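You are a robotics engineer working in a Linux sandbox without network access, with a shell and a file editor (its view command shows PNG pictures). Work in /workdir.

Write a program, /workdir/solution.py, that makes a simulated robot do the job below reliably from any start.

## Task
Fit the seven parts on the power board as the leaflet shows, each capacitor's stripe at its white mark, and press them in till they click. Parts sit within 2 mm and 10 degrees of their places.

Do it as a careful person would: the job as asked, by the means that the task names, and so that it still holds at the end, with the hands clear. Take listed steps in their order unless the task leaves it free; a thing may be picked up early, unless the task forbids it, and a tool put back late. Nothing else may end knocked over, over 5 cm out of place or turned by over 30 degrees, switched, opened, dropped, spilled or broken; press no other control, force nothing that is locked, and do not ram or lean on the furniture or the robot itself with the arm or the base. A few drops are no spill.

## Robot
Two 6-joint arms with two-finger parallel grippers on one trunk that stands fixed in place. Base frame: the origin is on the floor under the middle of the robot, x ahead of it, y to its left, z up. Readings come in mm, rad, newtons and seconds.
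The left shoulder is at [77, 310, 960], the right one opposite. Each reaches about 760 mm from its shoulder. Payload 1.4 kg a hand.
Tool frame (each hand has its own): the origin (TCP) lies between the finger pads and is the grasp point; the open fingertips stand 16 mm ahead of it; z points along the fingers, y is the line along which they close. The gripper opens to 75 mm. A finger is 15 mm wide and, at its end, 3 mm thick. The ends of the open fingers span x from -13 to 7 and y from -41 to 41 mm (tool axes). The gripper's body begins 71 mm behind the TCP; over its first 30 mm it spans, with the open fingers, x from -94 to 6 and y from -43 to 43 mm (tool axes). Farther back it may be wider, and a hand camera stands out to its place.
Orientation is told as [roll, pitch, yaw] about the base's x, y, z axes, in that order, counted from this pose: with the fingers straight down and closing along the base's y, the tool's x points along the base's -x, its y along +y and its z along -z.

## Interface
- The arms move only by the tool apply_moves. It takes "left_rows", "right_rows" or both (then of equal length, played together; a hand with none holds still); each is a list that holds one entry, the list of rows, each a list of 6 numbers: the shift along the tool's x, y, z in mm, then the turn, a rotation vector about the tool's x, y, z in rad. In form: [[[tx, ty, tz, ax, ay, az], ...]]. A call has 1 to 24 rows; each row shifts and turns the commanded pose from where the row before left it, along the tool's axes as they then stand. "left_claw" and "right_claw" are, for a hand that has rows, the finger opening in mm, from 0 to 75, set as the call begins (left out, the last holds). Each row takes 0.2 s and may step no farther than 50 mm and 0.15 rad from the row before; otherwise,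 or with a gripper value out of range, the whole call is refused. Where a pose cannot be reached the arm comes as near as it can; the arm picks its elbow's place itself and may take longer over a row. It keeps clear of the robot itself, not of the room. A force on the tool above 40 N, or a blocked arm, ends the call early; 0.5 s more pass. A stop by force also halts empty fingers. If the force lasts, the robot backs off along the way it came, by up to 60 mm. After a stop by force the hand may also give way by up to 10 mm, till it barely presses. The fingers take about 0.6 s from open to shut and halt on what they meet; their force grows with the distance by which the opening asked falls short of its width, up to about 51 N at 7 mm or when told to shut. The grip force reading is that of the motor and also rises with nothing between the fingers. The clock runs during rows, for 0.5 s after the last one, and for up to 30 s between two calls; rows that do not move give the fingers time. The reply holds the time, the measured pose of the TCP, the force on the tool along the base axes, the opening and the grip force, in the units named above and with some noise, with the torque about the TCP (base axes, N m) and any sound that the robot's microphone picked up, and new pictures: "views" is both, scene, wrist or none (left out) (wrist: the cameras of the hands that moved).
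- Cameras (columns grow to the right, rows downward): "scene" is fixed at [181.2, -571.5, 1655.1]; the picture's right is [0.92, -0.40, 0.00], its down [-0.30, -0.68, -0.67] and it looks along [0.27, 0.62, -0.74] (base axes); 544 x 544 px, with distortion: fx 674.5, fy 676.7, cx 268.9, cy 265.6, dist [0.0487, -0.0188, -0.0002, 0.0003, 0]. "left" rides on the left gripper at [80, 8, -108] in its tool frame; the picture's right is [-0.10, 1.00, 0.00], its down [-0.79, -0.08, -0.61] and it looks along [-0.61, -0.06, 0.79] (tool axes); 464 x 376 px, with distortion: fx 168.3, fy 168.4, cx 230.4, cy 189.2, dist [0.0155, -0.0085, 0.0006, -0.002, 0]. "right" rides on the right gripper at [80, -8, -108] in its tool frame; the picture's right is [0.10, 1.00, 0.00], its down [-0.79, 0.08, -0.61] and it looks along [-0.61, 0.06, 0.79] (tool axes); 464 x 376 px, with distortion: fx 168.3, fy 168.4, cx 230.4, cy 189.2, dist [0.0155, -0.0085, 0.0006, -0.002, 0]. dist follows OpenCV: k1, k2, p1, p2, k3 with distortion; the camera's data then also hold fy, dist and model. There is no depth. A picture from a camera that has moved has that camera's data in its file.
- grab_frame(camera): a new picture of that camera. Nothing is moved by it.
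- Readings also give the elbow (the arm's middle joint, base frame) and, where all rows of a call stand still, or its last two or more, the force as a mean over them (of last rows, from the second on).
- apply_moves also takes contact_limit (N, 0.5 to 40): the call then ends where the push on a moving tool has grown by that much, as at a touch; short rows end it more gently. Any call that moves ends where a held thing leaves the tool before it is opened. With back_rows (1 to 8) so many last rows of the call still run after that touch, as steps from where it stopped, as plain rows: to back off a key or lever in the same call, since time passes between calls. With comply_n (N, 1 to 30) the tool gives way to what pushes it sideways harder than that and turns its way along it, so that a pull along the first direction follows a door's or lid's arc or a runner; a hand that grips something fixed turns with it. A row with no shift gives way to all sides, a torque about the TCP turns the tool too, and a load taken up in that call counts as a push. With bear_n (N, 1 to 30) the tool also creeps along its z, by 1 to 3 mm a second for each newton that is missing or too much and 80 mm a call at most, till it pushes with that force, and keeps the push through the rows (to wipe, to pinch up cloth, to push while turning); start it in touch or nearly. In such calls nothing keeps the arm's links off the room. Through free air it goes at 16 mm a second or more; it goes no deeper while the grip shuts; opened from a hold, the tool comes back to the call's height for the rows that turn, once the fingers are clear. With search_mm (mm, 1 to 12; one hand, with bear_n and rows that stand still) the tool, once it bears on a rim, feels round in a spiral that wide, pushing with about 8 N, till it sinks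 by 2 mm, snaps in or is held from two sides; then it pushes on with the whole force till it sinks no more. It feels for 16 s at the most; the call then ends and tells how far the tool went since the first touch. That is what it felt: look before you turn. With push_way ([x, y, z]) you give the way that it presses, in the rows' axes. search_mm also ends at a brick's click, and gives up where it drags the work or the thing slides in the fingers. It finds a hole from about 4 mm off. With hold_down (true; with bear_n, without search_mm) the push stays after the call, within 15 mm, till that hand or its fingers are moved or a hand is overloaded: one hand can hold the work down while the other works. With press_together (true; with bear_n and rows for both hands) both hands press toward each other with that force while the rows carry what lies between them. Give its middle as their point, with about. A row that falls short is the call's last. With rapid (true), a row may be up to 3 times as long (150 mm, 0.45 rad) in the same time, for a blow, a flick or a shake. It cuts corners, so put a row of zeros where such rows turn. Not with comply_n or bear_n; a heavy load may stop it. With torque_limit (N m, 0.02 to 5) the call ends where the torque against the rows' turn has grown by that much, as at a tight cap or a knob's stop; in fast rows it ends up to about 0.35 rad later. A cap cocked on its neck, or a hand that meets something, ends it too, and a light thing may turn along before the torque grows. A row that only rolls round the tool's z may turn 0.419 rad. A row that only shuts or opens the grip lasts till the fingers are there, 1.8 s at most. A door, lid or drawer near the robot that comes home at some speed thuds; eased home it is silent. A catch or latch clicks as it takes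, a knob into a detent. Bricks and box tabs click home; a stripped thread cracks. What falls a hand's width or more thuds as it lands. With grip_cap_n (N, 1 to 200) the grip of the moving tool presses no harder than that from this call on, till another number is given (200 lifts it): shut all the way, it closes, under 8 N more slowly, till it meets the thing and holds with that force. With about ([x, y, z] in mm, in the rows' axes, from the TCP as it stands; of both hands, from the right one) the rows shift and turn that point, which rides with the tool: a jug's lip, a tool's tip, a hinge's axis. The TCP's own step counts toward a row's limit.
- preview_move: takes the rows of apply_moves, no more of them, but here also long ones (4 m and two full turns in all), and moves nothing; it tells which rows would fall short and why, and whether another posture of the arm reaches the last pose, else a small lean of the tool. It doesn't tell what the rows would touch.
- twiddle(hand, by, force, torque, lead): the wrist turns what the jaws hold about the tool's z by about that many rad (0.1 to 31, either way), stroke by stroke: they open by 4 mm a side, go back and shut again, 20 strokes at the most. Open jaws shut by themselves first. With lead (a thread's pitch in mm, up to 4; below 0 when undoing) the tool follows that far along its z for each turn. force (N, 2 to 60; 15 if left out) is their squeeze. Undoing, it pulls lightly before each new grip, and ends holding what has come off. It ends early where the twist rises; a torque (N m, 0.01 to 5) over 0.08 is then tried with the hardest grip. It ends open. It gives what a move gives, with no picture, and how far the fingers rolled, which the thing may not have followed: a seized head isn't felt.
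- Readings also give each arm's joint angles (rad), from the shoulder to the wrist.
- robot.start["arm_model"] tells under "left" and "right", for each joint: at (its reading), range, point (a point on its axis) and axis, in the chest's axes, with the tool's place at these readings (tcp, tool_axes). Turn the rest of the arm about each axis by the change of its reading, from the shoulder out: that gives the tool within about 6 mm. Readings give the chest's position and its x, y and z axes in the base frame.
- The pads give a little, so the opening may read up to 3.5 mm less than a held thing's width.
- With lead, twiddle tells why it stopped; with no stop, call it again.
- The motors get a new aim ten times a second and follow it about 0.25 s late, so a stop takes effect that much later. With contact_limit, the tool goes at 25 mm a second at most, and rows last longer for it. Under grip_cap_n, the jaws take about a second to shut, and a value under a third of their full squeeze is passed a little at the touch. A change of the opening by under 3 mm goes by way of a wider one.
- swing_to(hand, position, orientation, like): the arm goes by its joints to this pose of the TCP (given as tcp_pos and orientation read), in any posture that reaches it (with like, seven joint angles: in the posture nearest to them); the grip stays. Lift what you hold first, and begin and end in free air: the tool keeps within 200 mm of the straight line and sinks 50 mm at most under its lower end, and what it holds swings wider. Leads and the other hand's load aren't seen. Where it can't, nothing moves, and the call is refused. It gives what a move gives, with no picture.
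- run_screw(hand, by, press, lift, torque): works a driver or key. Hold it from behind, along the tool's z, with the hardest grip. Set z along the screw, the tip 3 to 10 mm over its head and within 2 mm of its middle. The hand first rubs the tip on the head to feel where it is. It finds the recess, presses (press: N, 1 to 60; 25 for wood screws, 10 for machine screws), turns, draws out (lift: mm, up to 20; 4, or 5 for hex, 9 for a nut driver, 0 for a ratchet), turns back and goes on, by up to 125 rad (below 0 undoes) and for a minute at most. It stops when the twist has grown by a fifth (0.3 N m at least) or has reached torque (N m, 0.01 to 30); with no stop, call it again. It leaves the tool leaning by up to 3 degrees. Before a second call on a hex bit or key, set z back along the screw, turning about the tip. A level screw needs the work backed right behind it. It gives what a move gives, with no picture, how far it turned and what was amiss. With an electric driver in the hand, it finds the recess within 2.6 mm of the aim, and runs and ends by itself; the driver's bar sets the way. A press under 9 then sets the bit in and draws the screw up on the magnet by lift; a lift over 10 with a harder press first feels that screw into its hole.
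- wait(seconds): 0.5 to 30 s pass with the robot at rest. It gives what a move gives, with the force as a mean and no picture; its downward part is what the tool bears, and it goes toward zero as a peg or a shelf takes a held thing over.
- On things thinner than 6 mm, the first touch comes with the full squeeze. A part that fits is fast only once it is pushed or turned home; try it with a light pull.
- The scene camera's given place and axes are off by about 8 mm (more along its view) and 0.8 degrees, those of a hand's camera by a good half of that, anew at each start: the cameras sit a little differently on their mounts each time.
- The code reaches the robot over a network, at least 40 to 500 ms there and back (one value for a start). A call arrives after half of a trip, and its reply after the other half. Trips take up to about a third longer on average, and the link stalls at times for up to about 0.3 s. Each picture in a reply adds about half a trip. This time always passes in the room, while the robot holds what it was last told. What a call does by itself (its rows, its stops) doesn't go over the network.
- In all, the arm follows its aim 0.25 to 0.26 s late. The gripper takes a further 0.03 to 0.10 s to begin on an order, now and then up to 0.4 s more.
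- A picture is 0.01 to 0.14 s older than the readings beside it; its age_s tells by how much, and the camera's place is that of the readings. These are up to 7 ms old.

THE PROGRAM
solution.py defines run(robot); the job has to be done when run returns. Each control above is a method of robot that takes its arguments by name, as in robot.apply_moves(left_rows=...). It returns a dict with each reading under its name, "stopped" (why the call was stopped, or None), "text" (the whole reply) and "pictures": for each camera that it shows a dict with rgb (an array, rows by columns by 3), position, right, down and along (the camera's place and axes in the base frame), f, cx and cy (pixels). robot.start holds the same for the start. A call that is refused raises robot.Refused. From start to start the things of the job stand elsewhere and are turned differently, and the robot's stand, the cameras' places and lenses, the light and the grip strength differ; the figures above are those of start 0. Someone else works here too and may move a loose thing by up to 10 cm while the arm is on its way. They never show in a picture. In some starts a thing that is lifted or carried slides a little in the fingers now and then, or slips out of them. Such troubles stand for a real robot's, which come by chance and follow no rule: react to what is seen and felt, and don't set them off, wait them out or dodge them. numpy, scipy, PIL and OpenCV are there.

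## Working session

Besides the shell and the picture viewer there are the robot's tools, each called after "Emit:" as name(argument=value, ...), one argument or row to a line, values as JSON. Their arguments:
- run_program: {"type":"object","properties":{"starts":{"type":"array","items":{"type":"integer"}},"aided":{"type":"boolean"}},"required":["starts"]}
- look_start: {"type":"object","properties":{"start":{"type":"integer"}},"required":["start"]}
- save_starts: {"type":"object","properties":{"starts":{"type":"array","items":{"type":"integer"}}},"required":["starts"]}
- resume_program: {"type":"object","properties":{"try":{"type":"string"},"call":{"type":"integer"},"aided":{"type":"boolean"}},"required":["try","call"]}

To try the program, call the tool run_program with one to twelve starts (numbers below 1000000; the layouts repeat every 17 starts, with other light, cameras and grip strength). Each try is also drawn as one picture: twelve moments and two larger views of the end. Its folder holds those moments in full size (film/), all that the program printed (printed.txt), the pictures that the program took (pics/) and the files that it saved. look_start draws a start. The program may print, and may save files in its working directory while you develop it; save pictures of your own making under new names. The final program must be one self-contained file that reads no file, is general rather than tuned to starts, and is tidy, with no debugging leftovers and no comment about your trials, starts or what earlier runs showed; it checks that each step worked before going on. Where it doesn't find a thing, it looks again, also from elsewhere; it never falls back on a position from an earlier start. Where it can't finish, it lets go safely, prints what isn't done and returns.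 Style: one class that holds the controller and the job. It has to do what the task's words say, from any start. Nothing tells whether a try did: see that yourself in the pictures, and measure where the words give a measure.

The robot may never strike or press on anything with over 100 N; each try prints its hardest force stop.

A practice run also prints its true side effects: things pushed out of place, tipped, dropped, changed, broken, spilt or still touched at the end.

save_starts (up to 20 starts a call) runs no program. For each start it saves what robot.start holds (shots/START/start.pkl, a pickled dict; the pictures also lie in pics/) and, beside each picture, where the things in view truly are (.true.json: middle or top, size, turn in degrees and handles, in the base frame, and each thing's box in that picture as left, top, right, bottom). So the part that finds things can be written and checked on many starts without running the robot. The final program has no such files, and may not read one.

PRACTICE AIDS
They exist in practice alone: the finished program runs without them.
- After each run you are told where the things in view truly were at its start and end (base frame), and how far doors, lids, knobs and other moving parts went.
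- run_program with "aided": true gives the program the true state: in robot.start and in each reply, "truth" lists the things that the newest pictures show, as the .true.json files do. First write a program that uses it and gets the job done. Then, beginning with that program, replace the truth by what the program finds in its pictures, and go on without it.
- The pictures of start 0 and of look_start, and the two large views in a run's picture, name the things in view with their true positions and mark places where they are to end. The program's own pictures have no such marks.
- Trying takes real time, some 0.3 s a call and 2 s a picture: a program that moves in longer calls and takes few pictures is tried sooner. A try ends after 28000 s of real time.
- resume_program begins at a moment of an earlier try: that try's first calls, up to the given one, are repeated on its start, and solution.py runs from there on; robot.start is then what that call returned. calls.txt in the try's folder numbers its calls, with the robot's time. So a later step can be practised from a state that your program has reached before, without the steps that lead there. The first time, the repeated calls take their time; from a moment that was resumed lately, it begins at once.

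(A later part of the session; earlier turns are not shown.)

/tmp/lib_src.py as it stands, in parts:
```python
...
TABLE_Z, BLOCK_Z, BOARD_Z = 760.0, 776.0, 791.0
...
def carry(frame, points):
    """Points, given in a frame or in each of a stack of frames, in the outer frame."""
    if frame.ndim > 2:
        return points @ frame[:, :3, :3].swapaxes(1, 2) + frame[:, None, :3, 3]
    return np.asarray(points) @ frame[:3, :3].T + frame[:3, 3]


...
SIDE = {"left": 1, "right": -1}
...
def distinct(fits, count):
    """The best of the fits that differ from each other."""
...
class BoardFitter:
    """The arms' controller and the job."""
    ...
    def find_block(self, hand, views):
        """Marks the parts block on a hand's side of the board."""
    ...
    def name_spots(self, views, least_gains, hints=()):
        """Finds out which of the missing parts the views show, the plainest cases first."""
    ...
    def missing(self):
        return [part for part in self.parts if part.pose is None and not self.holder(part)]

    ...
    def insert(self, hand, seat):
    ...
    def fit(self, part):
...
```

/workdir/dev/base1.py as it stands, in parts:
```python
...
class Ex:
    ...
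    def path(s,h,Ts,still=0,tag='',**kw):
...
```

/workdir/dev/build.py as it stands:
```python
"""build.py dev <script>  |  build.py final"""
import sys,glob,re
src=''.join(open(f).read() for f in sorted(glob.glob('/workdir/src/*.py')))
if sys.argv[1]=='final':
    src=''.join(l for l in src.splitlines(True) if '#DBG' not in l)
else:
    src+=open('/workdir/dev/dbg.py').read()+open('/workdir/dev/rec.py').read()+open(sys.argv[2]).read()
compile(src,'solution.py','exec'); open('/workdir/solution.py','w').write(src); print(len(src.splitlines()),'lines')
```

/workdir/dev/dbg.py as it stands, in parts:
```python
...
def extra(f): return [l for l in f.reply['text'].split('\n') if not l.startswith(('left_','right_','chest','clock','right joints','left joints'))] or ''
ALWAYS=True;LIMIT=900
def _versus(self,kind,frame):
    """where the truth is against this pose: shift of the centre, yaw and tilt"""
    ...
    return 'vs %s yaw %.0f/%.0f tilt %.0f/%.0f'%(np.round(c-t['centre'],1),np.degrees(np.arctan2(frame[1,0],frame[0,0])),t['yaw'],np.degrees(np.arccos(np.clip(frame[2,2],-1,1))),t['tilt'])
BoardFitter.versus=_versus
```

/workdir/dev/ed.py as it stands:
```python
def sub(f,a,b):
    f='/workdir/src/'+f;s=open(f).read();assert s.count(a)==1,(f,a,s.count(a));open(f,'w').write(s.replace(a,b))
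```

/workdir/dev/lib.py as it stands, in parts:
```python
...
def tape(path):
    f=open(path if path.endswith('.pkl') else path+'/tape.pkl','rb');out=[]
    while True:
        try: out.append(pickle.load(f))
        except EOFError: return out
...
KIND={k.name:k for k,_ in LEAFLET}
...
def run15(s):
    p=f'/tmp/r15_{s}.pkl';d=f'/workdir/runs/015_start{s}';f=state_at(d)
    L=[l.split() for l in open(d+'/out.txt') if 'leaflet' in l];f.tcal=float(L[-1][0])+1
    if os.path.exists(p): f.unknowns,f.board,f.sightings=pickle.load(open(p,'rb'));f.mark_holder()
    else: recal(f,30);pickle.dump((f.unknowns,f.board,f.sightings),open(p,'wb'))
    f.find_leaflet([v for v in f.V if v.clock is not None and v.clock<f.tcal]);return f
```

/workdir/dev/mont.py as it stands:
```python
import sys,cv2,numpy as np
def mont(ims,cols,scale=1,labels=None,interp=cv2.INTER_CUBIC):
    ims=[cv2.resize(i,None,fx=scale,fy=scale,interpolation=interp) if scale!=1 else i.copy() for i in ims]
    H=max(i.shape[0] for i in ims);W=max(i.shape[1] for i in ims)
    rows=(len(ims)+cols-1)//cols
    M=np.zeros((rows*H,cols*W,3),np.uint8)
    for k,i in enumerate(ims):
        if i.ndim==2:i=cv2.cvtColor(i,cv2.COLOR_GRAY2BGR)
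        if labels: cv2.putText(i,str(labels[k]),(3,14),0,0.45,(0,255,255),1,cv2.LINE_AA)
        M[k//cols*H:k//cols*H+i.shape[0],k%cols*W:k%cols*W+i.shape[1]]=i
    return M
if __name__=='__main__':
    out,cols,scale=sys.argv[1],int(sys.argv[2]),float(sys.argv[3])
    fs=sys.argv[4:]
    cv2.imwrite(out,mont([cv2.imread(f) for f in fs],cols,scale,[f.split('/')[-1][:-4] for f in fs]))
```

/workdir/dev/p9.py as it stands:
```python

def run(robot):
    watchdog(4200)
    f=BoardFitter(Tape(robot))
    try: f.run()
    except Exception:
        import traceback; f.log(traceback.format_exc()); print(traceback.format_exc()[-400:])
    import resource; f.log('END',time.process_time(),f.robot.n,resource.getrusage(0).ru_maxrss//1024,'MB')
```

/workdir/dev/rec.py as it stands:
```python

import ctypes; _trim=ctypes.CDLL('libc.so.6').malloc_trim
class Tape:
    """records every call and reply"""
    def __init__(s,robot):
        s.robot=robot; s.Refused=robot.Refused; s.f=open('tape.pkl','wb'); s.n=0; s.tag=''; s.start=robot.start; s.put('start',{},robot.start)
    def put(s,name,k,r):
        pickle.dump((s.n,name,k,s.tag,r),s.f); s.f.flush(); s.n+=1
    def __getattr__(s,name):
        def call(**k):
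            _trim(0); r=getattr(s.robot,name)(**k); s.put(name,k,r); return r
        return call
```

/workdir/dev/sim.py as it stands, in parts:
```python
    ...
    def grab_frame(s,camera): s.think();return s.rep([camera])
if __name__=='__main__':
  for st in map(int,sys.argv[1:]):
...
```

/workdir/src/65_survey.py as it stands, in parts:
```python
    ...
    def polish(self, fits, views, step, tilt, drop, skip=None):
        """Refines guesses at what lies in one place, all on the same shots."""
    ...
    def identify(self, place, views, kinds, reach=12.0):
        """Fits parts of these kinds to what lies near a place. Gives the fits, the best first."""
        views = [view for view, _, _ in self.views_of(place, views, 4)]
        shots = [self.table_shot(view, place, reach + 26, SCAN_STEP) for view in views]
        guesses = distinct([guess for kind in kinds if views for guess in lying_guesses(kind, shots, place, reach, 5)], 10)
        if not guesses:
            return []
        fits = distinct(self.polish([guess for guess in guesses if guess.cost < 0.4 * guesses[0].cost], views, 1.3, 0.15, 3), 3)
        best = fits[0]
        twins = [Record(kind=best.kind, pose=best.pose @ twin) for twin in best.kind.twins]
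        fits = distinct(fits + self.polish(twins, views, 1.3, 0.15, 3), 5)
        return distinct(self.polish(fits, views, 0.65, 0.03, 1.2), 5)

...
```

View /tmp/a.png

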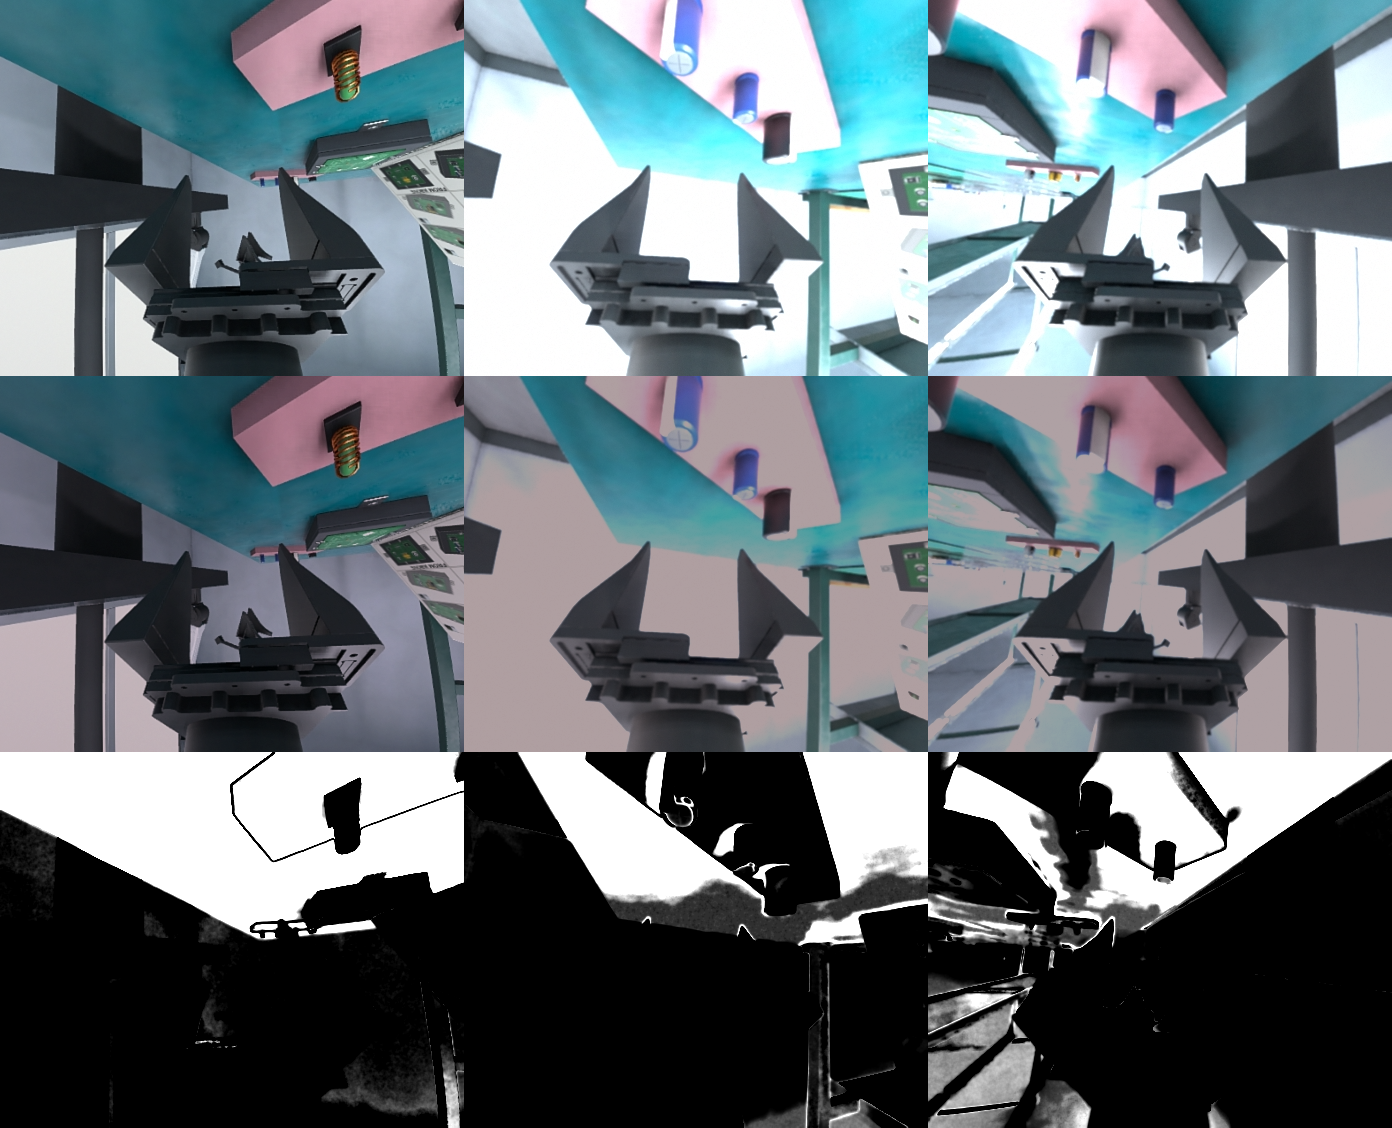

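```bash
cd /workdir; cat src/40_fit.py; cat > /tmp/t.py <<'E'
exec(open('/workdir/dev/lib.py').read())
for d in sorted(glob.glob('/workdir/runs/01[45]_start*')+glob.glob('/workdir/runs/010_start*')):
    T=tape(d);out=[]
    for h in SIDE:
        P=[r['pictures'][h]['rgb'] for *_,r in T if h in r.get('pictures',{})][:40]
        c=np.array([(p[:170].max(2)>=253).mean() for p in P]);m=np.array([p.mean() for p in P])
        out.append('%s clip med %.2f p90 %.2f mean %3.0f±%2.0f'%(h[0],np.median(c),np.percentile(c,90),m.mean(),m.std()))
    print(d[-13:],*out);del T
E
OMP_NUM_THREADS=1 timeout 550 python3 /tmp/t.py
```

```text
# ---------------------------------------------------------------- drawing a part and fitting it to pictures

NOISE = np.array([0.06, 0.035, 0.025], np.float32)
PICTURE_BLUR = 0.85
EVIDENCE = 0.15
SCAN_STEP = 1.4
SURE = 250.0


def ray_ways(rays, camera):
    r = camera[..., None, None, :3, :3].astype(np.float32)
    return [rays[..., 0] * r[..., k, 0] + rays[..., 1] * r[..., k, 1] + r[..., k, 2] for k in range(3)]


def cast(solids, rays, camera):
    """Depth and face number where each ray meets the solids; camera, or a stack of them, is given in their frame."""
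    way = ray_ways(rays, camera)
    per = [1 / np.where(abs(w) < 1e-6, np.float32(1e-6), w) for w in way]
    span = [abs(p) for p in per]
    depth, label = np.full(way[0].shape, np.inf, np.float32), np.full(way[0].shape, -1, np.int16)
    for number, solid in enumerate(solids):
        offset = np.moveaxis(np.float32(solid.middle - camera[..., None, None, :3, 3]), -1, 0)
        half = solid.half.tolist()
        axes = range(3) if solid.axis is None else [solid.axis]
        enter = [offset[k] * per[k] - half[k] * span[k] for k in axes]
        leave = [near + 2 * half[k] * span[k] for near, k in zip(enter, axes)]
        if solid.axis is not None:
            i, j = (k for k in range(3) if k != solid.axis)
            square = way[i] * way[i] + way[j] * way[j] + 1e-9
            aside = way[i] * offset[j] - way[j] * offset[i]
            inside = half[i] ** 2 * square - aside * aside
            middle, chord = (way[i] * offset[i] + way[j] * offset[j]) / square, np.sqrt(abs(inside)) / square
            chord = np.copysign(chord, inside)
            enter.append(middle - chord)
            leave.append(middle + chord)
        near = functools.reduce(np.maximum, enter)
        hit = (near < functools.reduce(np.minimum, leave)) & (near < depth) & (near > 0)
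        face = (near == enter[1])[hit].astype(np.int16)
        if solid.axis is None:
            face[(near == enter[2])[hit]] = 2
        elif half[i] > 4:
            face += face * (3 * np.clip(aside[hit] / np.sqrt(square[hit]) / half[i] + 1, 0, 1.99)).astype(np.int16)
            if solid.stripe:
                x, y, z = ((near * way[k] - offset[k])[hit] for k in range(3))
                striped = (y * math.tan(solid.stripe) < -abs(x)) & (z > 0.01 - half[2])
                face[striped] = STRIPE + (face[striped] > 0)
        depth[hit], label[hit] = near[hit], face + number * FACES
    return depth, label


def finger_depth(rays, camera, opening, grow):
    """Depth at which rays meet the fingers, grown by a margin; camera is given in the tool's frame."""
    way, depth = np.stack(ray_ways(rays, camera)), np.full(rays.shape[:2], np.inf, np.float32)
    for side, (thick, slope, front) in itertools.product((1, -1), ((4.9, 0.16, TIP_Z), (2.5, 0.42, -5))):
        planes = np.array([(1, 0, 0, FLAT_X), (0, 0, 1, front), (0, 0, -1, 100), (-0.72, 0, 0.69, 14.6),
                           (0, -side, 0, -opening / 2), (0, side, slope, opening / 2 + thick)])
        planes[:, 3] += grow * np.array([1, 1, 1, 1, 0.3, 1])
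        rate = np.tensordot(planes[:, :3].astype(np.float32), way, 1)
        reach = np.float32(planes[:, 3] - planes[:, :3] @ camera[:3, 3])[:, None, None] / (rate + 1e-9)
        near, far = np.where(rate < 0, reach, 0).max(0), np.where(rate < 0, np.inf, reach).min(0)
        depth = np.where(near < far, np.minimum(depth, near), depth)
    return depth


def spread_over(image, known, sigma=1.5):
    """Fills in an image from its known pixels."""
    total = weight = 0
    known = known.astype(np.float32)
    for scale, share in ((1, 1), (2.5, 1e-2), (8, 1e-4)):
        total = total + share * blur(image * known[..., None], sigma * scale)
        weight = weight + share * blur(known, sigma * scale)
    return (total + 1e-9 * image) / (weight[..., None] + 1e-9)


def ray_grid(half, f, factor=1):
    steps = ((np.arange((2 * half + 1) * factor) + 0.5) / factor - 0.5 - half) / f
    return np.dstack(np.meshgrid(steps, steps)).astype(np.float32)


def make_shot(view, camera, centre, radius, step):
    """What a camera at the same place would show that looks straight at a ball, with pixels of at least step mm."""
    local = (centre - camera[:3, 3]) @ camera[:3, :3]
    turned = pose(turn_between(UP, local))
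    grain = norm(local) / view.lens.f * max(local[2] / norm(local), 0.4) ** 1.5
    step = max(step, 0.9 * grain)
    half, f = math.ceil(radius / step) + 2, norm(local) / step
    rays = ray_grid(half, f)
    pixels = project(view.lens, inv(turned), np.dstack([rays, np.ones(rays.shape[:2])])).reshape(rays.shape)
    smooth = 0.5 * math.sqrt(max((step / grain) ** 2 - 1, 0.1))
    rgb = cv2.remap(blur(balanced(view), smooth), pixels.astype(np.float32), None, cv2.INTER_CUBIC)
    return Record(view=view, camera=camera @ turned, turned=turned, f=f, half=half, step=step, rays=rays,
                  fine=ray_grid(half, f, 2), rgb=rgb, image=rgb @ OPPONENT.T, ground=None, weight=min(step / grain, 1.5),
                  blur=math.hypot(PICTURE_BLUR, smooth) * grain / step, slip=0.7, shifted=np.zeros(3),
                  cover=np.full(rays.shape[:2], np.inf, np.float32), usable=in_picture(view.lens, pixels, 1))


def ground_of(shot, known):
    """What a shot would show without the things in it, given the pixels that show bare ground."""
    filled = np.where(known[..., None], shot.image, spread_over(shot.image, known))
    return cv2.medianBlur(filled.astype(np.float32), 5)


def misfit(difference, spread=NOISE):
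    return np.log1p(((difference / spread) ** 2).sum(-1) / 6)


def scan(kind, turns, shots, centre, offsets):
    """Rates a part in each of the turns with its middle at centre plus each of the offsets. More is better."""
    frames = np.array([pose(rotation, centre - rotation @ kind.middle) for rotation in turns])
    used, total = np.unique(kind.materials), 0
    for shot in shots:
        gains = []
        for colour, light, hue in (list(MATERIALS.values())[number] for number in used):
            spread = np.hypot(NOISE, (light, hue, 0.6 * hue))
            gains.append(misfit(shot.image - shot.ground) - misfit(shot.image - OPPONENT @ colour, spread) - 0.15)
        gains = np.clip(gains, -1, 1).astype(np.float32) * (shot.usable & (shot.cover == np.inf))
        size = min(math.ceil(kind.radius / shot.step), shot.half)
        label = cast(kind.solids, ray_grid(size, shot.f), inv(frames) @ shot.camera)[1]
        drawn = np.where(label < 0, -1, kind.materials[label])[:, None] == used[:, None, None]
        local = (centre + offsets - shot.camera[:3, 3]) @ shot.camera[:3, :3]
        moves = np.rint(local[..., :2] / local[..., 2:] * shot.f).astype(int)
        reach = abs(moves).max()
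        rim = reach + size - shot.half
        gains = np.pad(gains, ((0, 0), (rim, rim), (rim, rim))) if rim >= 0 else gains[:, -rim:rim, -rim:rim]
        windows = np.lib.stride_tricks.sliding_window_view(gains, drawn.shape[1:]).reshape((2 * reach + 1) ** 2, -1)
        scores = drawn.reshape(len(frames), -1).astype(np.float32) @ windows.T
        cells = (moves[..., 1] + reach) * (2 * reach + 1) + moves[..., 0] + reach
        total = total + shot.step ** 2 * np.take_along_axis(scores, np.broadcast_to(cells, (len(frames), cells.shape[-1])), 1)
    return total / len(shots)


def compare(kind, frame, shot, soften=0.0, slopes=True):
    """Draws a part into a shot with the colours that fit best. Gives the cost and its normal equations."""
    depth, label = cast(kind.solids, shot.fine, inv(frame) @ shot.camera)
    size = len(shot.rays)
    result = Record(cost=0.0, normal=np.zeros((6, 6)), pull=np.zeros(6), area=0, miss=1.0)
    present = np.bincount(label.ravel() + 1, minlength=1) > 0
    present[0] = True
    faces = np.flatnonzero(present[1:])
    if not len(faces):
        return result
    pixel = (np.arange(2 * size)[:, None] // 2 * size + np.arange(2 * size) // 2) * (len(faces) + 1)
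    shares = np.bincount((pixel + np.cumsum(present)[label + 1] - 1).ravel(), minlength=size * size * (len(faces) + 1))
    shares = blur(shares.reshape(size, size, -1).astype(np.float32) / 4, math.hypot(shot.blur, soften))
    behind, shares = shares[..., :1], shares[..., 1:]
    depth = np.minimum(np.minimum(depth[::2, ::2], depth[1::2, 1::2]), np.minimum(depth[::2, 1::2], depth[1::2, ::2]))
    hidden = (shot.cover < depth) | (shot.cover < np.inf) & (behind[..., 0] > 0.1)
    usable = blur((shot.usable & ~hidden).astype(np.float32), 0.5 + soften) > 0.85
    ground = shot.ground
    if ground is None:
        known = (behind[..., 0] > 0.98) & usable
        ground = np.where(known[..., None], shot.image, spread_over(shot.image, known))
    image, ground = (blur(a, soften) if soften else a for a in (shot.image, ground))
    near = usable & (behind[..., 0] < 0.99)
    if near.sum() < 10:
        return result
    share, wanted = shares[near], (image - behind * ground)[near]
    usual, stiff = kind.colours[faces], (6 + share.sum(0)[:, None] / 4) * (NOISE / kind.spreads[faces]) ** 2
    weight = np.ones(len(share), np.float32)
    for _ in range(2):
        gram, target = share.T @ (share * weight[:, None]), (share * weight[:, None]).T @ wanted
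        systems = gram + stiff.T[:, :, None] * np.eye(len(faces))
        colours = np.linalg.solve(systems, (target + stiff * usual).T[..., None])[..., 0].T.astype(np.float32)
        miss = (wanted - share @ colours) / NOISE
        weight = 1 / (1 + (miss ** 2).sum(1) / 6)
    odd_colours = (stiff * ((colours - usual) / NOISE) ** 2).sum()
    result.cost = shot.weight * (6 * (-np.log(weight) - misfit((image - ground)[near])).sum() + odd_colours)
    result.area, result.miss = near.sum(), float(-np.log(weight).mean())
    result.drawn = (shares @ colours + behind * ground, usable)  #DBG
    if slopes:
        gy, gx = ((a - b * ground)[near] * (shot.f / NOISE)
                  for a, b in zip(np.gradient(shares @ colours, axis=(0, 1)), np.gradient(1 - behind, axis=(0, 1))))
        solid = depth < np.inf
        z = (blur(np.where(solid, depth, 0), 1.0 + soften) / (blur(solid.astype(np.float32), 1.0 + soften) + 1e-12))[near]
        z = np.maximum(z, 20)[:, None]
        x, y = shot.rays[near].T[..., None]
        push = np.stack([gx / z, gy / z, -(gx * x + gy * y) / z], -1) @ shot.camera[:3, :3].T
        lever = carry(shot.camera, np.c_[x * z, y * z, z]) - carry(frame, kind.middle)
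        slope = -np.concatenate([push, np.cross(lever[:, None], push)], -1)
        for k in range(3):
            weighted = slope[:, k] * weight[:, None]
            shared = share.T @ weighted
            result.normal += shot.weight * (slope[:, k].T @ weighted - shared.T @ np.linalg.solve(systems[k], shared))
            result.pull += shot.weight * weighted.T @ miss[:, k]
    return result


def nudged(kind, frame, step):
    """A part's pose after a small shift and a turn about its middle, both along the world's axes."""
    middle = carry(frame, kind.middle)
    return pose(None, middle + step[:3]) @ pose(turn(step[3:])) @ pose(None, -middle) @ frame


def apart(kind, frame, other):
    """The step that takes a part from the pose other to the pose frame."""
    return np.r_[carry(frame, kind.middle) - carry(other, kind.middle), turn_of(frame[:3, :3] @ other[:3, :3].T)]


def trusting(*spreads):
    return np.diag(1 / np.square(spreads))


def refine(kind, frame, shots, prior, softens):
    """Fits a part's pose to shots, each of which may be off by its slip.

    prior tells, for a pose, the step by which it is off from what is expected and the information on that."""
    slips = np.array([shot.shifted for shot in shots])
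    stiff = np.repeat([1 / shot.slip ** 2 for shot in shots], 3)
    for soften in softens:
        off, trust = prior(frame)
        normal, pull = np.diag(np.r_[[0.03] * 3, [6.0] * 3, stiff]), np.r_[-trust @ off, -stiff * slips.ravel()]
        normal[:6, :6] += trust
        for number, shot in enumerate(shots):
            fit = compare(kind, pose(None, slips[number]) @ frame, shot, soften)
            spread = np.c_[np.eye(6), np.kron(np.eye(len(shots))[number], np.eye(6, 3))]
            normal += EVIDENCE / (1 + soften ** 2) * spread.T @ fit.normal @ spread
            pull += EVIDENCE / (1 + soften ** 2) * spread.T @ fit.pull
        step = np.linalg.solve(normal, pull)
        step *= 1.25 / max(1, norm(step[:3]) / 3, norm(step[3:6]) / 0.25)
        frame, slips = nudged(kind, frame, step[:6]), slips + step[6:].reshape(-1, 3)
    fits = [compare(kind, pose(None, slip) @ frame, shot, slopes=False) for slip, shot in zip(slips, shots)]
    (off, trust), area = prior(frame), sum(fit.area for fit in fits)
    return Record(kind=kind, pose=frame, slips=slips, spread=inv(normal)[:6, :6], area=area,
                  cost=EVIDENCE * sum(fit.cost for fit in fits) + off @ trust @ off + stiff @ slips.ravel() ** 2,
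                  miss=sum(fit.miss * fit.area for fit in fits) / area if area else 9.0)


def resting(kind, frame):
    """The turn about a level axis by which a part is off from lying flat, and the heights it could lie at."""
    up = frame[2, :3]
    way = kind.rests[(kind.rests @ up).argmax()]
    if kind.round and abs(way[2]) < 0.5:
        way = unit(up * (1, 1, 0))
    above = ((kind.middle - kind.points) @ way).max()
    heights = [TABLE_Z + above, BLOCK_Z + above] + [BLOCK_Z + kind.middle[2]] * bool(way[2] > 0.99)
    return turn_of(turn_between(UP, frame[:3, :3] @ way)), np.array(heights)


def lying_prior(kind, tilt, drop):
    """Expects a part to lie flat on the table or on a block, but gives way where it plainly doesn't."""
    def prior(frame):
        lean, heights = resting(kind, frame)
        gaps = carry(frame, kind.middle)[2] - heights
        off = np.r_[0, 0, gaps[abs(gaps).argmin()], lean]
        lean_spread, drop_spread = math.hypot(tilt, norm(lean) / 4), math.hypot(drop, off[2] / 3)
        return off, trusting(1e3, 1e3, drop_spread, lean_spread, lean_spread, 1e3)
    return prior


def holding_prior(kind, grip, slide, tilt, spin):
    """Expects a part near a pose in the hand; the fingers leave it free to slide and tilt between them."""
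    spread = np.diag(np.square([slide, 0.6, slide, 0.012, tilt, 0.012]))
    spread[3:, 3:] += kind.round * spin ** 2 * np.outer(grip[:3, 2], grip[:3, 2])
    trust = inv(spread)
    return lambda frame: (apart(kind, frame, grip), trust)


def distinct(fits, count):
    """The best of the fits that differ from each other."""
    kept = []
    for fit in sorted(fits, key=lambda fit: fit.cost):
        if len(kept) < count and not any(alike(fit, other) for other in kept):
            kept.append(fit)
    return kept


def alike(fit, other, angle=27 * DEG):
    if fit.kind is not other.kind:
        return False
    steps = [apart(fit.kind, fit.pose @ pose(rot_z(spin)), other.pose) for spin in (0, math.pi)[:1 + fit.kind.half_turn]]
    return any(norm(step[:3]) < 7 and norm(step[3:]) < angle for step in steps)


def weigh(part, fits):
    """Gives the best of the fits, and keeps all that come near it as the ways in which the part may be turned."""
    fits = distinct(fits, 6)
    best = fits[0]
    part.ways = [Record(turn=inv(best.pose) @ fit.pose, cost=fit.cost - best.cost)
                 for fit in fits if fit.kind is best.kind and fit.cost < best.cost + SURE]
    return best


def lined_up(kind, frame, shot, reach):
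    """The shift across a shot's line of sight, by up to reach, at which a part fits it best."""
    steps = np.linspace(-reach, reach, 5)
    moves = [shot.camera[:3, :2] @ step for step in itertools.product(steps, steps) if norm(step) < 1.2 * reach]
    return min(moves, key=lambda move: (move @ move) / shot.slip ** 2
               + EVIDENCE * compare(kind, pose(None, move) @ frame, shot, 1.0, slopes=False).cost)


def lying_guesses(kind, shots, centre, reach, count):
    """The likeliest ways in which a part of this kind lies near centre."""
    ways = list(kind.rests)
    if kind.round:
        ways = [UP, -UP] + [rot_z(spin * DEG) @ (1, 0, 0) for spin in range(0, 360, 60)]
    turns = np.array([rot_z(yaw * DEG) @ turn_between(way, UP) for way in ways for yaw in range(0, 360, 20)])
    steps = np.arange(-reach, reach + 0.1, SCAN_STEP)
    level = np.array([(x, y, 0) for x in steps for y in steps if math.hypot(x, y) <= reach])
    heights = np.repeat([resting(kind, pose(rotation))[1][[0, 1, -1]] for rotation in turns[::18]], 18, 0)
    heights[:, 2] = np.where(heights[:, 2] == heights[:, 1], heights[:, :2].mean(1), heights[:, 2])
    offsets = (level + (heights - centre[2])[..., None, None] * UP).reshape(len(turns), -1, 3)
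    scores = scan(kind, turns, shots, centre, offsets)
    return distinct([Record(kind=kind, cost=-row.max(), pose=pose(rotation, centre + moves[row.argmax()] - rotation @ kind.middle))
                     for rotation, moves, row in zip(turns, offsets, scores) if row.max() > max(0.6 * scores.max(), 5)], count)


/010_start102 l clip med 0.00 p90 0.01 mean 113± 7 r clip med 0.00 p90 0.00 mean 105±12
/010_start103 l clip med 0.00 p90 0.00 mean  93± 8 r clip med 0.00 p90 0.01 mean 106± 7
/010_start104 l clip med 0.01 p90 0.02 mean 122± 5 r clip med 0.00 p90 0.00 mean 103± 5
/010_start105 l clip med 0.01 p90 0.07 mean 121±11 r clip med 0.00 p90 0.01 mean 117± 9
/010_start106 l clip med 0.00 p90 0.00 mean 105± 8 r clip med 0.00 p90 0.00 mean 101± 9
/010_start107 l clip med 0.00 p90 0.05 mean 121±11 r clip med 0.00 p90 0.09 mean 107±12
/010_start108 l clip med 0.00 p90 0.01 mean 112±10 r clip med 0.00 p90 0.00 mean 105± 7
/010_start109 l clip med 0.00 p90 0.01 mean 104± 8 r clip med 0.00 p90 0.00 mean 104± 8
/010_start110 l clip med 0.00 p90 0.01 mean  96± 6 r clip med 0.01 p90 0.01 mean 110± 9
/010_start111 l clip med 0.00 p90 0.00 mean 108±13 r clip med 0.00 p90 0.00 mean  89± 4
/010_start112 l clip med 0.00 p90 0.01 mean 109±11 r clip med 0.00 p90 0.01 mean 113±11
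/010_start113 l clip med 0.00 p90 0.01 mean 104±10 r clip med 0.00 p90 0.00 mean  94± 8
014_start1700 l clip med 0.00 p90 0.00 mean 102± 6 r clip med 0.00 p90 0.00 mean 109±11
014_start1701 l clip med 0.00 p90 0.00 mean 107± 8 r clip med 0.11 p90 0.21 mean 140± 7
014_start1703 l clip med 0.01 p90 0.02 mean  99±10 r clip med 0.00 p90 0.00 mean  89± 7
014_start1704 l clip med 0.00 p90 0.02 mean 115± 6 r clip med 0.00 p90 0.01 mean 111± 8
014_start1705 l clip med 0.00 p90 0.01 mean 103± 7 r clip med 0.02 p90 0.04 mean 121± 7
014_start1706 l clip med 0.00 p90 0.00 mean 100±10 r clip med 0.00 p90 0.01 mean 108± 8
014_start1707 l clip med 0.00 p90 0.00 mean  95± 7 r clip med 0.00 p90 0.01 mean 108± 6
014_start1708 l clip med 0.01 p90 0.02 mean 112± 6 r clip med 0.00 p90 0.01 mean 108±10
014_start1709 l clip med 0.00 p90 0.01 mean 111± 9 r clip med 0.00 p90 0.06 mean 113±10
014_start1710 l clip med 0.00 p90 0.00 mean  91± 8 r clip med 0.00 p90 0.00 mean  97±11
014_start1711 l clip med 0.00 p90 0.01 mean 111±10 r clip med 0.00 p90 0.01 mean 111± 7
014_start1715 l clip med 0.00 p90 0.01 mean 103± 8 r clip med 0.00 p90 0.00 mean 107±10
015_start1717 l clip med 0.00 p90 0.00 mean  99± 6 r clip med 0.00 p90 0.01 mean 110± 9
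015_start1718 l clip med 0.00 p90 0.01 mean 101± 8 r clip med 0.00 p90 0.02 mean 110± 7
015_start1720 l clip med 0.00 p90 0.01 mean 117±10 r clip med 0.00 p90 0.01 mean 115±11
015_start1722 l clip med 0.00 p90 0.02 mean 122±11 r clip med 0.00 p90 0.00 mean 107±11
015_start1723 l clip med 0.00 p90 0.00 mean 110± 9 r clip med 0.00 p90 0.01 mean 111± 9
015_start1725 l clip med 0.00 p90 0.01 mean 110± 8 r clip med 0.00 p90 0.04 mean 112±10
015_start1726 l clip med 0.00 p90 0.04 mean 126±10 r clip med 0.48 p90 0.64 mean 179±14
015_start1727 l clip med 0.00 p90 0.02 mean 106± 6 r clip med 0.00 p90 0.01 mean 103± 9
015_start1728 l clip med 0.00 p90 0.05 mean 115±10 r clip med 0.00 p90 0.00 mean  92± 8
015_start1729 l clip med 0.00 p90 0.01 mean 107± 7 r clip med 0.01 p90 0.01 mean  97± 2
015_start1732 l clip med 0.01 p90 0.04 mean 123± 8 r clip med 0.00 p90 0.00 mean  99±10
015_start1733 l clip med 0.00 p90 0.00 mean  97± 6 r clip med 0.00 p90 0.01 mean 116±11
```

```bash
cd /workdir; cat > dev/names15.py <<'E'
exec(open('/workdir/dev/lib.py').read())
def setup(s,which=0):
    f=run15(s);d=f'/workdir/runs/015_start{s}'
    L=[l.split() for l in open(d+'/out.txt')]
    ends=sorted({float(l[0]) for l in L if l[1:2]==['spot']})
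    t1=ends[which]+1;t0=f.tcal if which==0 else ends[which-1]+1
    V=[v for v in f.V if v.clock and t0<v.clock<t1]
    f.truth={}
    for v in [f.V[0]]+V:
        for t in v.truth or []:
            if t['name'] in KIND and not any(norm(np.array(t['centre'])-o['centre'])<8 for o in f.truth.setdefault(t['name'],[])): f.truth[t['name']].append(t)
    f.reply=dict(f.reply,truth=[t for T in f.truth.values() for t in T])
    for h in SIDE: f.find_block(h,[v for v in V if v.hand==h])
    return f,V
if __name__=='__main__':
  for s in map(int,sys.argv[1:]):
    try: f,V=setup(s)
    except Exception as e: print(s,'ERR',repr(e));continue
    print('==',s,s%17,len(V),'views',[k for k in f.fixtures if 'block' in k],flush=True)
    f.log=lambda *a: print('  ',*a,flush=True) if a[0]=='NAMED' else None
    t=time.process_time();f.name_spots(V,(0.9,0.5));print('   missing',[p.kind.name for p in f.missing()],int(time.process_time()-t),'s',flush=True)
    del f,V
E
(OMP_NUM_THREADS=1 timeout 560 python3 dev/names15.py 1717 1718 1720 1722 1723 > /tmp/n1.txt 2>&1 &) ; OMP_NUM_THREADS=1 timeout 560 python3 dev/names15.py 1725 1727 1728 1732 1733 > /tmp/n2.txt 2>&1; sleep 15; cat /tmp/n1.txt /tmp/n2.txt
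```

```text
== 1717 0 16 views ['left block', 'right block']
   NAMED transformer vs [-8.9 13.   0.3] yaw -68/-70 tilt 1/0 [0, 152]
   NAMED ring choke vs [-7.9  9.1  0.1] yaw -133/45 tilt 96/95 [0]
   NAMED large capacitor vs [ 2.1 11.5 -0.2] yaw -173/-176 tilt 0/0 [0]
   NAMED small capacitor vs [ 2.7 10.2  0.6] yaw 6/4 tilt 1/0 [0]
   NAMED heat sink vs [-12.3  17.2  -2.5] yaw 71/-111 tilt 72/108 [0]
   NAMED barrel jack vs [ 2.3 12.3  0.8] yaw -85/-86 tilt 1/0 [0]
   NAMED small capacitor vs [0.8 9.9 1.4] yaw -93/-94 tilt 178/180 [0, 152, 207]
   missing [] 39 s
== 1718 1 13 views ['left block', 'right block']
   NAMED transformer vs [-10.7   2.6   0.1] yaw -77/-78 tilt 1/0 [0, 175]
   NAMED ring choke vs [-11.1   1.4   0.1] yaw 114/-66 tilt 96/95 [0]
   NAMED large capacitor vs [-1.7  1.4 -0.1] yaw -157/-158 tilt 0/0 [0]
   NAMED barrel jack vs [-3.8  3.3  0.2] yaw -67/-68 tilt 1/0 [0]
   NAMED small capacitor vs [-1.6 -0.4  0.9] yaw -65/-68 tilt 1/0 [0]
   NAMED heat sink vs [-10.6   5.7   0.5] yaw -77/-78 tilt 0/0 [0]
   missing ['small capacitor'] 32 s
== 1720 3 14 views ['left block', 'right block']
   NAMED transformer vs [-6.5  0.1  0.6] yaw -79/-79 tilt 0/0 [0, 215]
   NAMED ring choke vs [-8.   0.6  0.2] yaw 75/76 tilt 84/95 [0]
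   NAMED large capacitor vs [-6.7 -2.3  0. ] yaw -160/-160 tilt 1/0 [0]
   NAMED small capacitor vs [-7.6 -2.9  0.5] yaw 22/20 tilt 1/0 [0, 212]
   NAMED barrel jack vs [-5.6 -5.4 -0.3] yaw 118/-70 tilt 84/0 [0, 46, 59, 59, 86]
   NAMED small capacitor vs [-7.8 -2.3  0.9] yaw -69/-70 tilt 0/0 [0, 233]
   missing ['heat sink'] 47 s
== 1722 5 12 views ['left block', 'right block']
   NAMED transformer vs [-8.3  4.5 -0.4] yaw -68/-69 tilt 0/0 [0, 161]
   NAMED large capacitor vs [-3.9  2.3 -0.4] yaw -176/-177 tilt 0/0 [0]
   NAMED barrel jack vs [-5.6  2.4 -0.8] yaw 108/107 tilt 36/35 [0, 181]
   NAMED small capacitor vs [-4.1  2.4  0.1] yaw 39/39 tilt 90/90 [0]
   NAMED heat sink vs [ 2.5 22.  47.4] yaw -75/85 tilt 124/108 [0]
   NAMED ring choke vs [-8.5  4.8 -0.5] yaw 130/-50 tilt 96/95 [0]
   NAMED small capacitor vs [-4.1  0.1  0.2] yaw 83/80 tilt 90/90 [0, 94, 202, 226]
   missing [] 53 s
== 1723 6 15 views ['left block', 'right block']
   NAMED transformer vs [-7.1 -8.9  0.8] yaw -109/-107 tilt 0/0 [0, 198]
   NAMED ring choke vs [-6.2 -7.2 -1.8] yaw 71/-107 tilt 0/0 [0]
   NAMED barrel jack vs [-19.1 -12.7  -0.5] yaw -96/-95 tilt 1/0 [0, 178]
   NAMED small capacitor vs [-18.5  -9.3  -0.3] yaw -7/-5 tilt 1/0 [0]
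   NAMED heat sink vs [ -6.8 -11.5   0.7] yaw -14/-13 tilt 109/108 [0, 199]
== 1725 8 15 views ['left block', 'right block']
   NAMED transformer vs [-1.9 -6.9  0.5] yaw -91/-90 tilt 0/0 [0, 164]
   NAMED large capacitor vs [-6.8 -5.8 -0.3] yaw -158/-157 tilt 0/0 [0]
   NAMED small capacitor vs [-7.1 -6.   0.7] yaw 111/113 tilt 90/90 [0, 48, 219, 220]
   NAMED ring choke vs [-2.4 -6.2 -0.8] yaw 89/-90 tilt 1/0 [0]
   NAMED small capacitor vs [-7.2 -6.1  0.2] yaw 21/23 tilt 0/0 [0]
   NAMED heat sink vs [-1.4 -7.6  1. ] yaw -118/-117 tilt 91/90 [0]
   NAMED barrel jack vs [-6.4 -7.1 -0.4] yaw -68/-67 tilt 1/0 [0]
   missing [] 40 s
== 1727 10 14 views ['left block', 'right block']
   NAMED transformer vs [-9.7  5.1  0.4] yaw -60/-61 tilt 0/0 [0, 173]
   NAMED ring choke vs [-9.6  2.1 -2.4] yaw 120/-60 tilt 1/0 [0]
   NAMED barrel jack vs [-1.4  3.8  0.2] yaw -64/-65 tilt 1/0 [0]
   NAMED small capacitor vs [-0.9  1.2  0.2] yaw -65/-65 tilt 2/0 [0, 228]
   NAMED small capacitor vs [-1.4  2.2  0.1] yaw 27/25 tilt 1/0 [0, 221]
   NAMED heat sink vs [-9.7  4.7  1.3] yaw -173/-177 tilt 82/90 [0, 82, 102]
   missing ['large capacitor'] 41 s
== 1728 11 15 views ['left block', 'right block']
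   NAMED transformer vs [-1.9 -9.2  0.3] yaw -64/-63 tilt 0/0 [0, 153]
   NAMED ring choke vs [-3.6 -9.   0.3] yaw 8/-171 tilt 98/95 [0]
   NAMED large capacitor vs [ -8.7 -14.   -0. ] yaw 173/176 tilt 0/0 [0]
   NAMED barrel jack vs [ -8.2 -15.2  -0.2] yaw 23/24 tilt 91/90 [0]
   NAMED small capacitor vs [-10.2 -11.   -0.1] yaw -95/-94 tilt 0/0 [0]
   NAMED small capacitor vs [-10.1 -12.4  -0. ] yaw -7/-4 tilt 0/0 [0]
   NAMED heat sink vs [ -1.4 -10.1   0.3] yaw -64/-63 tilt 1/0 [0]
   missing [] 41 s
== 1732 15 17 views ['left block', 'right block']
   NAMED transformer vs [-0.7  2.7  0.8] yaw -58/-58 tilt 1/0 [0, 92]
   NAMED large capacitor vs [-1.5  1.3  0.1] yaw -160/-159 tilt 0/0 [0]
   NAMED ring choke vs [-1.4  2.8 -1.2] yaw 121/-58 tilt 1/0 [0]
   NAMED small capacitor vs [-2.   1.3  1.1] yaw -152/-154 tilt 89/90 [0, 165, 179, 192, 204]
   NAMED small capacitor vs [-2.8  1.5  0.7] yaw -71/-69 tilt 1/0 [0, 186, 236]
   NAMED barrel jack vs [-3.   2.1 -3.8] yaw -160/-159 tilt 1/180 [0, 3, 58, 64]
   NAMED heat sink vs [-0.2  2.4  1.5] yaw 9/9 tilt 89/90 [0]
   missing [] 46 s
== 1733 16 11 views ['left block', 'right block']
   NAMED transformer vs [-5.3 -3.   0.4] yaw -84/-84 tilt 0/0 [0, 176]
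   NAMED heat sink vs [-4.5 -3.6 -0.3] yaw -83/-84 tilt 1/0 [0]
   NAMED large capacitor vs [-8.1 -5.1  0.1] yaw -167/-166 tilt 1/0 [0]
   NAMED barrel jack vs [-8.1 -5.9  0.4] yaw -77/-76 tilt 1/0 [0]
   NAMED ring choke vs [-5.6 -4.6 -0.7] yaw 95/-84 tilt 1/0 [0]
   NAMED small capacitor vs [-8.8 -5.2  1. ] yaw -76/-76 tilt 1/0 [0, 241]
   NAMED small capacitor vs [-7.9 -5.1  0.9] yaw 15/14 tilt 1/0 [0, 144]
   missing [] 30 s
```

```bash
cd /workdir; cat > /tmp/e.py <<'E'
import sys;sys.path.insert(0,'/workdir/dev')
from ed import sub
sub('65_survey.py','''        return distinct(self.polish(fits, views, 0.65, 0.03, 1.2), 5)''','''        return distinct([fit for fit in self.polish(fits, views, 0.65, 0.03, 1.2)
                         if TABLE_Z - 8 < carry(fit.pose, fit.kind.points)[:, 2].min() < BLOCK_Z + 8], 5)''')
E
python3 /tmp/e.py; python3 dev/build.py dev dev/p9.py; sed -n 1,200p dev/sim.py | grep -n "truth\|exact\|class \|def " | head -40; (OMP_NUM_THREADS=1 timeout 500 python3 dev/sim.py 1 > /tmp/s1.txt 2>&1 &) ; OMP_NUM_THREADS=1 timeout 500 python3 dev/sim.py 11 > /tmp/s2.txt 2>&1; sleep 20; tail -5 /tmp/s1.txt /tmp/s2.txt
```

```text
2522 lines
6:class Fake:
7:    class Refused(Exception): pass
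8:    def __init__(s,st,slips=()):
18:    def exact(s): return [(p.kind,p.pose) for p in s.parts]
19:    def tool(s,h): return true_pose(h,s.u[h],s.q[h],s.sl[h])
20:    def render(s,h):
24:        def put(solids,fr,col):
45:    def rep(s,views=(),text=''):
52:    def note(s,*a): s.notes.append((round(s.clock),)+a)
53:    def hit(s,what,gap):
55:    def fingers(s,h):
76:    def step(s,h):
98:    def think(s): d=min(time.process_time()-s.last,30);s.cpu+=d;s.clock+=d
99:    def apply_moves(s,views=None,**k):
108:    def swing_to(s,hand,**k): s.think();s.cmd[hand]=forward(hand,s.q[hand]);return s.rep()
109:    def grab_frame(s,camera): s.think();return s.rep([camera])tail: option used in invalid context -- 5
```

```bash
cd /workdir; for f in /tmp/s1.txt /tmp/s2.txt; do tail -n 6 $f | cut -c1-400; done; grep -h "!!!\|END\|=====" /tmp/f/start1/out.txt /tmp/f/start11/out.txt | cut -c1-160
```

```text
All seven parts have clicked in.
1 248 calls 91 pics clock 860 cpu 156 snapped 7 [(474, 'DROP', 'small capacitor', 0, [364.0, -399.0, 767.0])]
All seven parts have clicked in.
11 222 calls 85 pics clock 764 cpu 149 snapped 7 [(256, 'DROP', 'barrel jack', 1, [290.0, -88.0, 767.0])]
175 ===== barrel jack 73.15
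301 ===== ring choke 85.72
403 ===== small capacitor 103.77
633 ===== small capacitor 161.39
686 ===== transformer 169.94
745 ===== heat sink 178.20
799 ===== large capacitor 187.64
860 END 199.23 248 304 MB
181 ===== barrel jack 77.66
371 ===== ring choke 115.15
472 ===== small capacitor 131.21
524 ===== small capacitor 139.88
592 ===== transformer 161.26
650 ===== heat sink 170.77
701 ===== large capacitor 178.97
764 END 189.99 222 278 MB
```

```bash
cd /workdir; python3 - <<'E'
s=open('dev/dbg.py').read()
s=s.replace("BoardFitter.versus=_versus","""def _safe(self,*a):
    try: return _versus(self,*a)
    except Exception as e: return 'versus? %r'%e
BoardFitter.versus=_safe""").replace('LIMIT=900','LIMIT=1300')
open('dev/dbg.py','w').write(s)
E
python3 dev/build.py dev dev/p9.py; python3 -c "
import sys;sys.path.insert(0,'/workdir');import solution;print('ok')"
```

```text
2525 lines
ok
```

Emit:
run_program(
  starts=[1750,1734,1742,1745],
  aided=true,
)

```text
start 1750: the program ran to its end; ended at 716 s after 227 calls; force stops 0; side effects: none; picture: runs/016_start1750/film.png
truly, at the start (base frame, mm): barrel jack middle [494.0, -244.0, 779.0], turned -76.0 degrees; ring choke middle [507.0, 200.0, 786.0], turned -84.0 degrees; small capacitor middle [351.0, -279.0, 785.0], turned -76.0 degrees; small capacitor middle [394.0, -268.0, 785.0], turned 14.0 degrees; transformer middle [562.0, 205.0, 786.0], turned -84.0 degrees; heat sink middle [621.0, 211.0, 788.0], turned -84.0 degrees; large capacitor middle [443.0, -256.0, 790.0], turned -166.0 degrees; right parts block middle [423.0, -261.0, 768.0], turned -76.0 degrees; left parts block middle [562.0, 205.0, 768.0], turned -84.0 degrees
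truly, at the end (base frame, mm): barrel jack middle [502.0, -102.0, 793.0], turned -93.0 degrees; ring choke middle [504.0, -7.0, 800.0], turned -91.0 degrees; small capacitor middle [559.0, -94.0, 799.0], turned -90.0 degrees; small capacitor middle [532.0, -94.0, 799.0], turned -90.0 degrees; transformer middle [550.0, -50.0, 800.0], turned -90.0 degrees; heat sink middle [504.0, -53.0, 802.0], turned -89.0 degrees; large capacitor middle [550.0, -6.0, 804.0], turned -92.0 degrees; right parts block middle [422.0, -261.0, 768.0], turned -76.0 degrees; left parts block middle [561.0, 205.0, 768.0], turned -84.0 degrees
All seven parts have clicked in.

start 1734: the program ran to its end; ended at 1324 s after 390 calls; force stops 0; side effects: none; picture: runs/016_start1734/film.png
truly, at the start (base frame, mm): barrel jack middle [505.0, -135.0, 779.0], turned -86.0 degrees; ring choke middle [361.0, 237.0, 782.0], turned 45.0 degrees; small capacitor middle [361.0, -101.0, 773.0], turned -94.0 degrees; small capacitor middle [402.0, -142.0, 785.0], turned 4.0 degrees; transformer middle [446.0, 256.0, 786.0], turned -70.0 degrees; heat sink middle [528.0, 220.0, 768.0], turned -111.0 degrees; large capacitor middle [452.0, -138.0, 790.0], turned -176.0 degrees; right parts block middle [432.0, -140.0, 768.0], turned -86.0 degrees; left parts block middle [446.0, 256.0, 768.0], turned -70.0 degrees; power board leaflet middle [729.0, -57.0, 893.0], turned -88.0 degrees
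truly, at the end (base frame, mm): barrel jack middle [452.0, -52.0, 793.0], turned -91.0 degrees; ring choke middle [454.0, 43.0, 800.0], turned -90.0 degrees; small capacitor middle [482.0, -44.0, 799.0], turned -89.0 degrees; small capacitor middle [509.0, -44.0, 799.0], turned -91.0 degrees; transformer middle [500.0, 0.0, 800.0], turned -91.0 degrees; heat sink middle [454.0, -3.0, 802.0], turned -90.0 degrees; large capacitor middle [500.0, 44.0, 804.0], turned -93.0 degrees; left parts block middle [446.0, 256.0, 768.0], turned -70.0 degrees; right parts block middle [431.0, -140.0, 768.0], turned -86.0 degrees
Setback: the right hand's fingers missed the small capacitor.
Setback: the right hand's fingers missed the small capacitor.
Setback: the small capacitor's stripe isn't to be seen.
Setback: the heat sink doesn't go into its holes.
All seven parts have clicked in.

start 1742: the program ran to its end; ended at 924 s after 265 calls; force stops 0; side effects: none; picture: runs/016_start1742/film.png
truly, at the start (base frame, mm): barrel jack middle [466.0, -183.0, 779.0], turned -67.0 degrees; ring choke middle [386.0, 153.0, 786.0], turned -90.0 degrees; small capacitor middle [342.0, -244.0, 782.0], turned 113.0 degrees; small capacitor middle [370.0, -223.0, 785.0], turned 23.0 degrees; transformer middle [441.0, 153.0, 786.0], turned -90.0 degrees; heat sink middle [501.0, 143.0, 783.0], turned -117.0 degrees; large capacitor middle [417.0, -204.0, 790.0], turned -157.0 degrees; right parts block middle [398.0, -211.0, 768.0], turned -67.0 degrees; left parts block middle [441.0, 153.0, 768.0], turned -90.0 degrees
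truly, at the end (base frame, mm): barrel jack middle [402.0, -52.0, 793.0], turned -87.0 degrees; ring choke middle [404.0, 43.0, 800.0], turned -89.0 degrees; small capacitor middle [432.0, -44.0, 799.0], turned -91.0 degrees; small capacitor middle [459.0, -44.0, 799.0], turned -90.0 degrees; transformer middle [450.0, 0.0, 800.0], turned -91.0 degrees; heat sink middle [404.0, -3.0, 802.0], turned -88.0 degrees; large capacitor middle [450.0, 44.0, 804.0], turned -87.0 degrees; right parts block middle [397.0, -212.0, 768.0], turned -67.0 degrees; left parts block middle [441.0, 153.0, 768.0], turned -90.0 degrees
All seven parts have clicked in.

start 1745: the program ran to its end; ended at 1448 s after 376 calls; force stops 0; side effects: none; picture: runs/016_start1745/film.png
truly, at the start (base frame, mm): barrel jack middle [642.0, -187.0, 783.0], turned 24.0 degrees; ring choke middle [354.0, 227.0, 782.0], turned -171.0 degrees; small capacitor middle [496.0, -172.0, 785.0], turned -94.0 degrees; small capacitor middle [541.0, -175.0, 785.0], turned -4.0 degrees; transformer middle [427.0, 262.0, 786.0], turned -63.0 degrees; heat sink middle [480.0, 289.0, 788.0], turned -63.0 degrees; large capacitor middle [590.0, -179.0, 790.0], turned 176.0 degrees; left parts block middle [427.0, 262.0, 768.0], turned -63.0 degrees; power board leaflet middle [687.0, 107.0, 893.0], turned -78.0 degrees
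truly, at the end (base frame, mm): barrel jack middle [632.0, -166.0, 783.0], turned -2.0 degrees; ring choke middle [454.0, 93.0, 800.0], turned -87.0 degrees; small capacitor middle [509.0, 6.0, 799.0], turned -92.0 degrees; small capacitor middle [482.0, 6.0, 799.0], turned -88.0 degrees; transformer middle [486.0, 48.0, 803.0], turned -90.0 degrees; heat sink middle [480.0, 289.0, 788.0], turned -63.0 degrees; large capacitor middle [587.0, -181.0, 790.0], turned 175.0 degrees; left parts block middle [427.0, 262.0, 768.0], turned -63.0 degrees; right parts block middle [568.0, -179.0, 768.0], turned -95.0 degrees
Setback: the right hand's fingers missed the barrel jack.
Setback: the barrel jack lies otherwise than it seemed.
Setback: the right hand's fingers missed the barrel jack.
Setback: the right hand's fingers missed the barrel jack.
Setback: the right hand's fingers missed the barrel jack.
Setback: the right hand's fingers missed the barrel jack.
Setback: the right hand's fingers missed the barrel jack.
Setback: the right hand's fingers missed the barrel jack.
Setback: the right hand's fingers missed the barrel jack.
Setback: the small capacitor doesn't go into its holes.
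Setback: the transformer slipped out of the left hand.
Setback: the transformer isn't to be seen.
Setback: the transformer isn't to be seen.
Setback: the transformer isn't to be seen.
Not fitted: barrel jack, transformer, heat sink, large capacitor.
```

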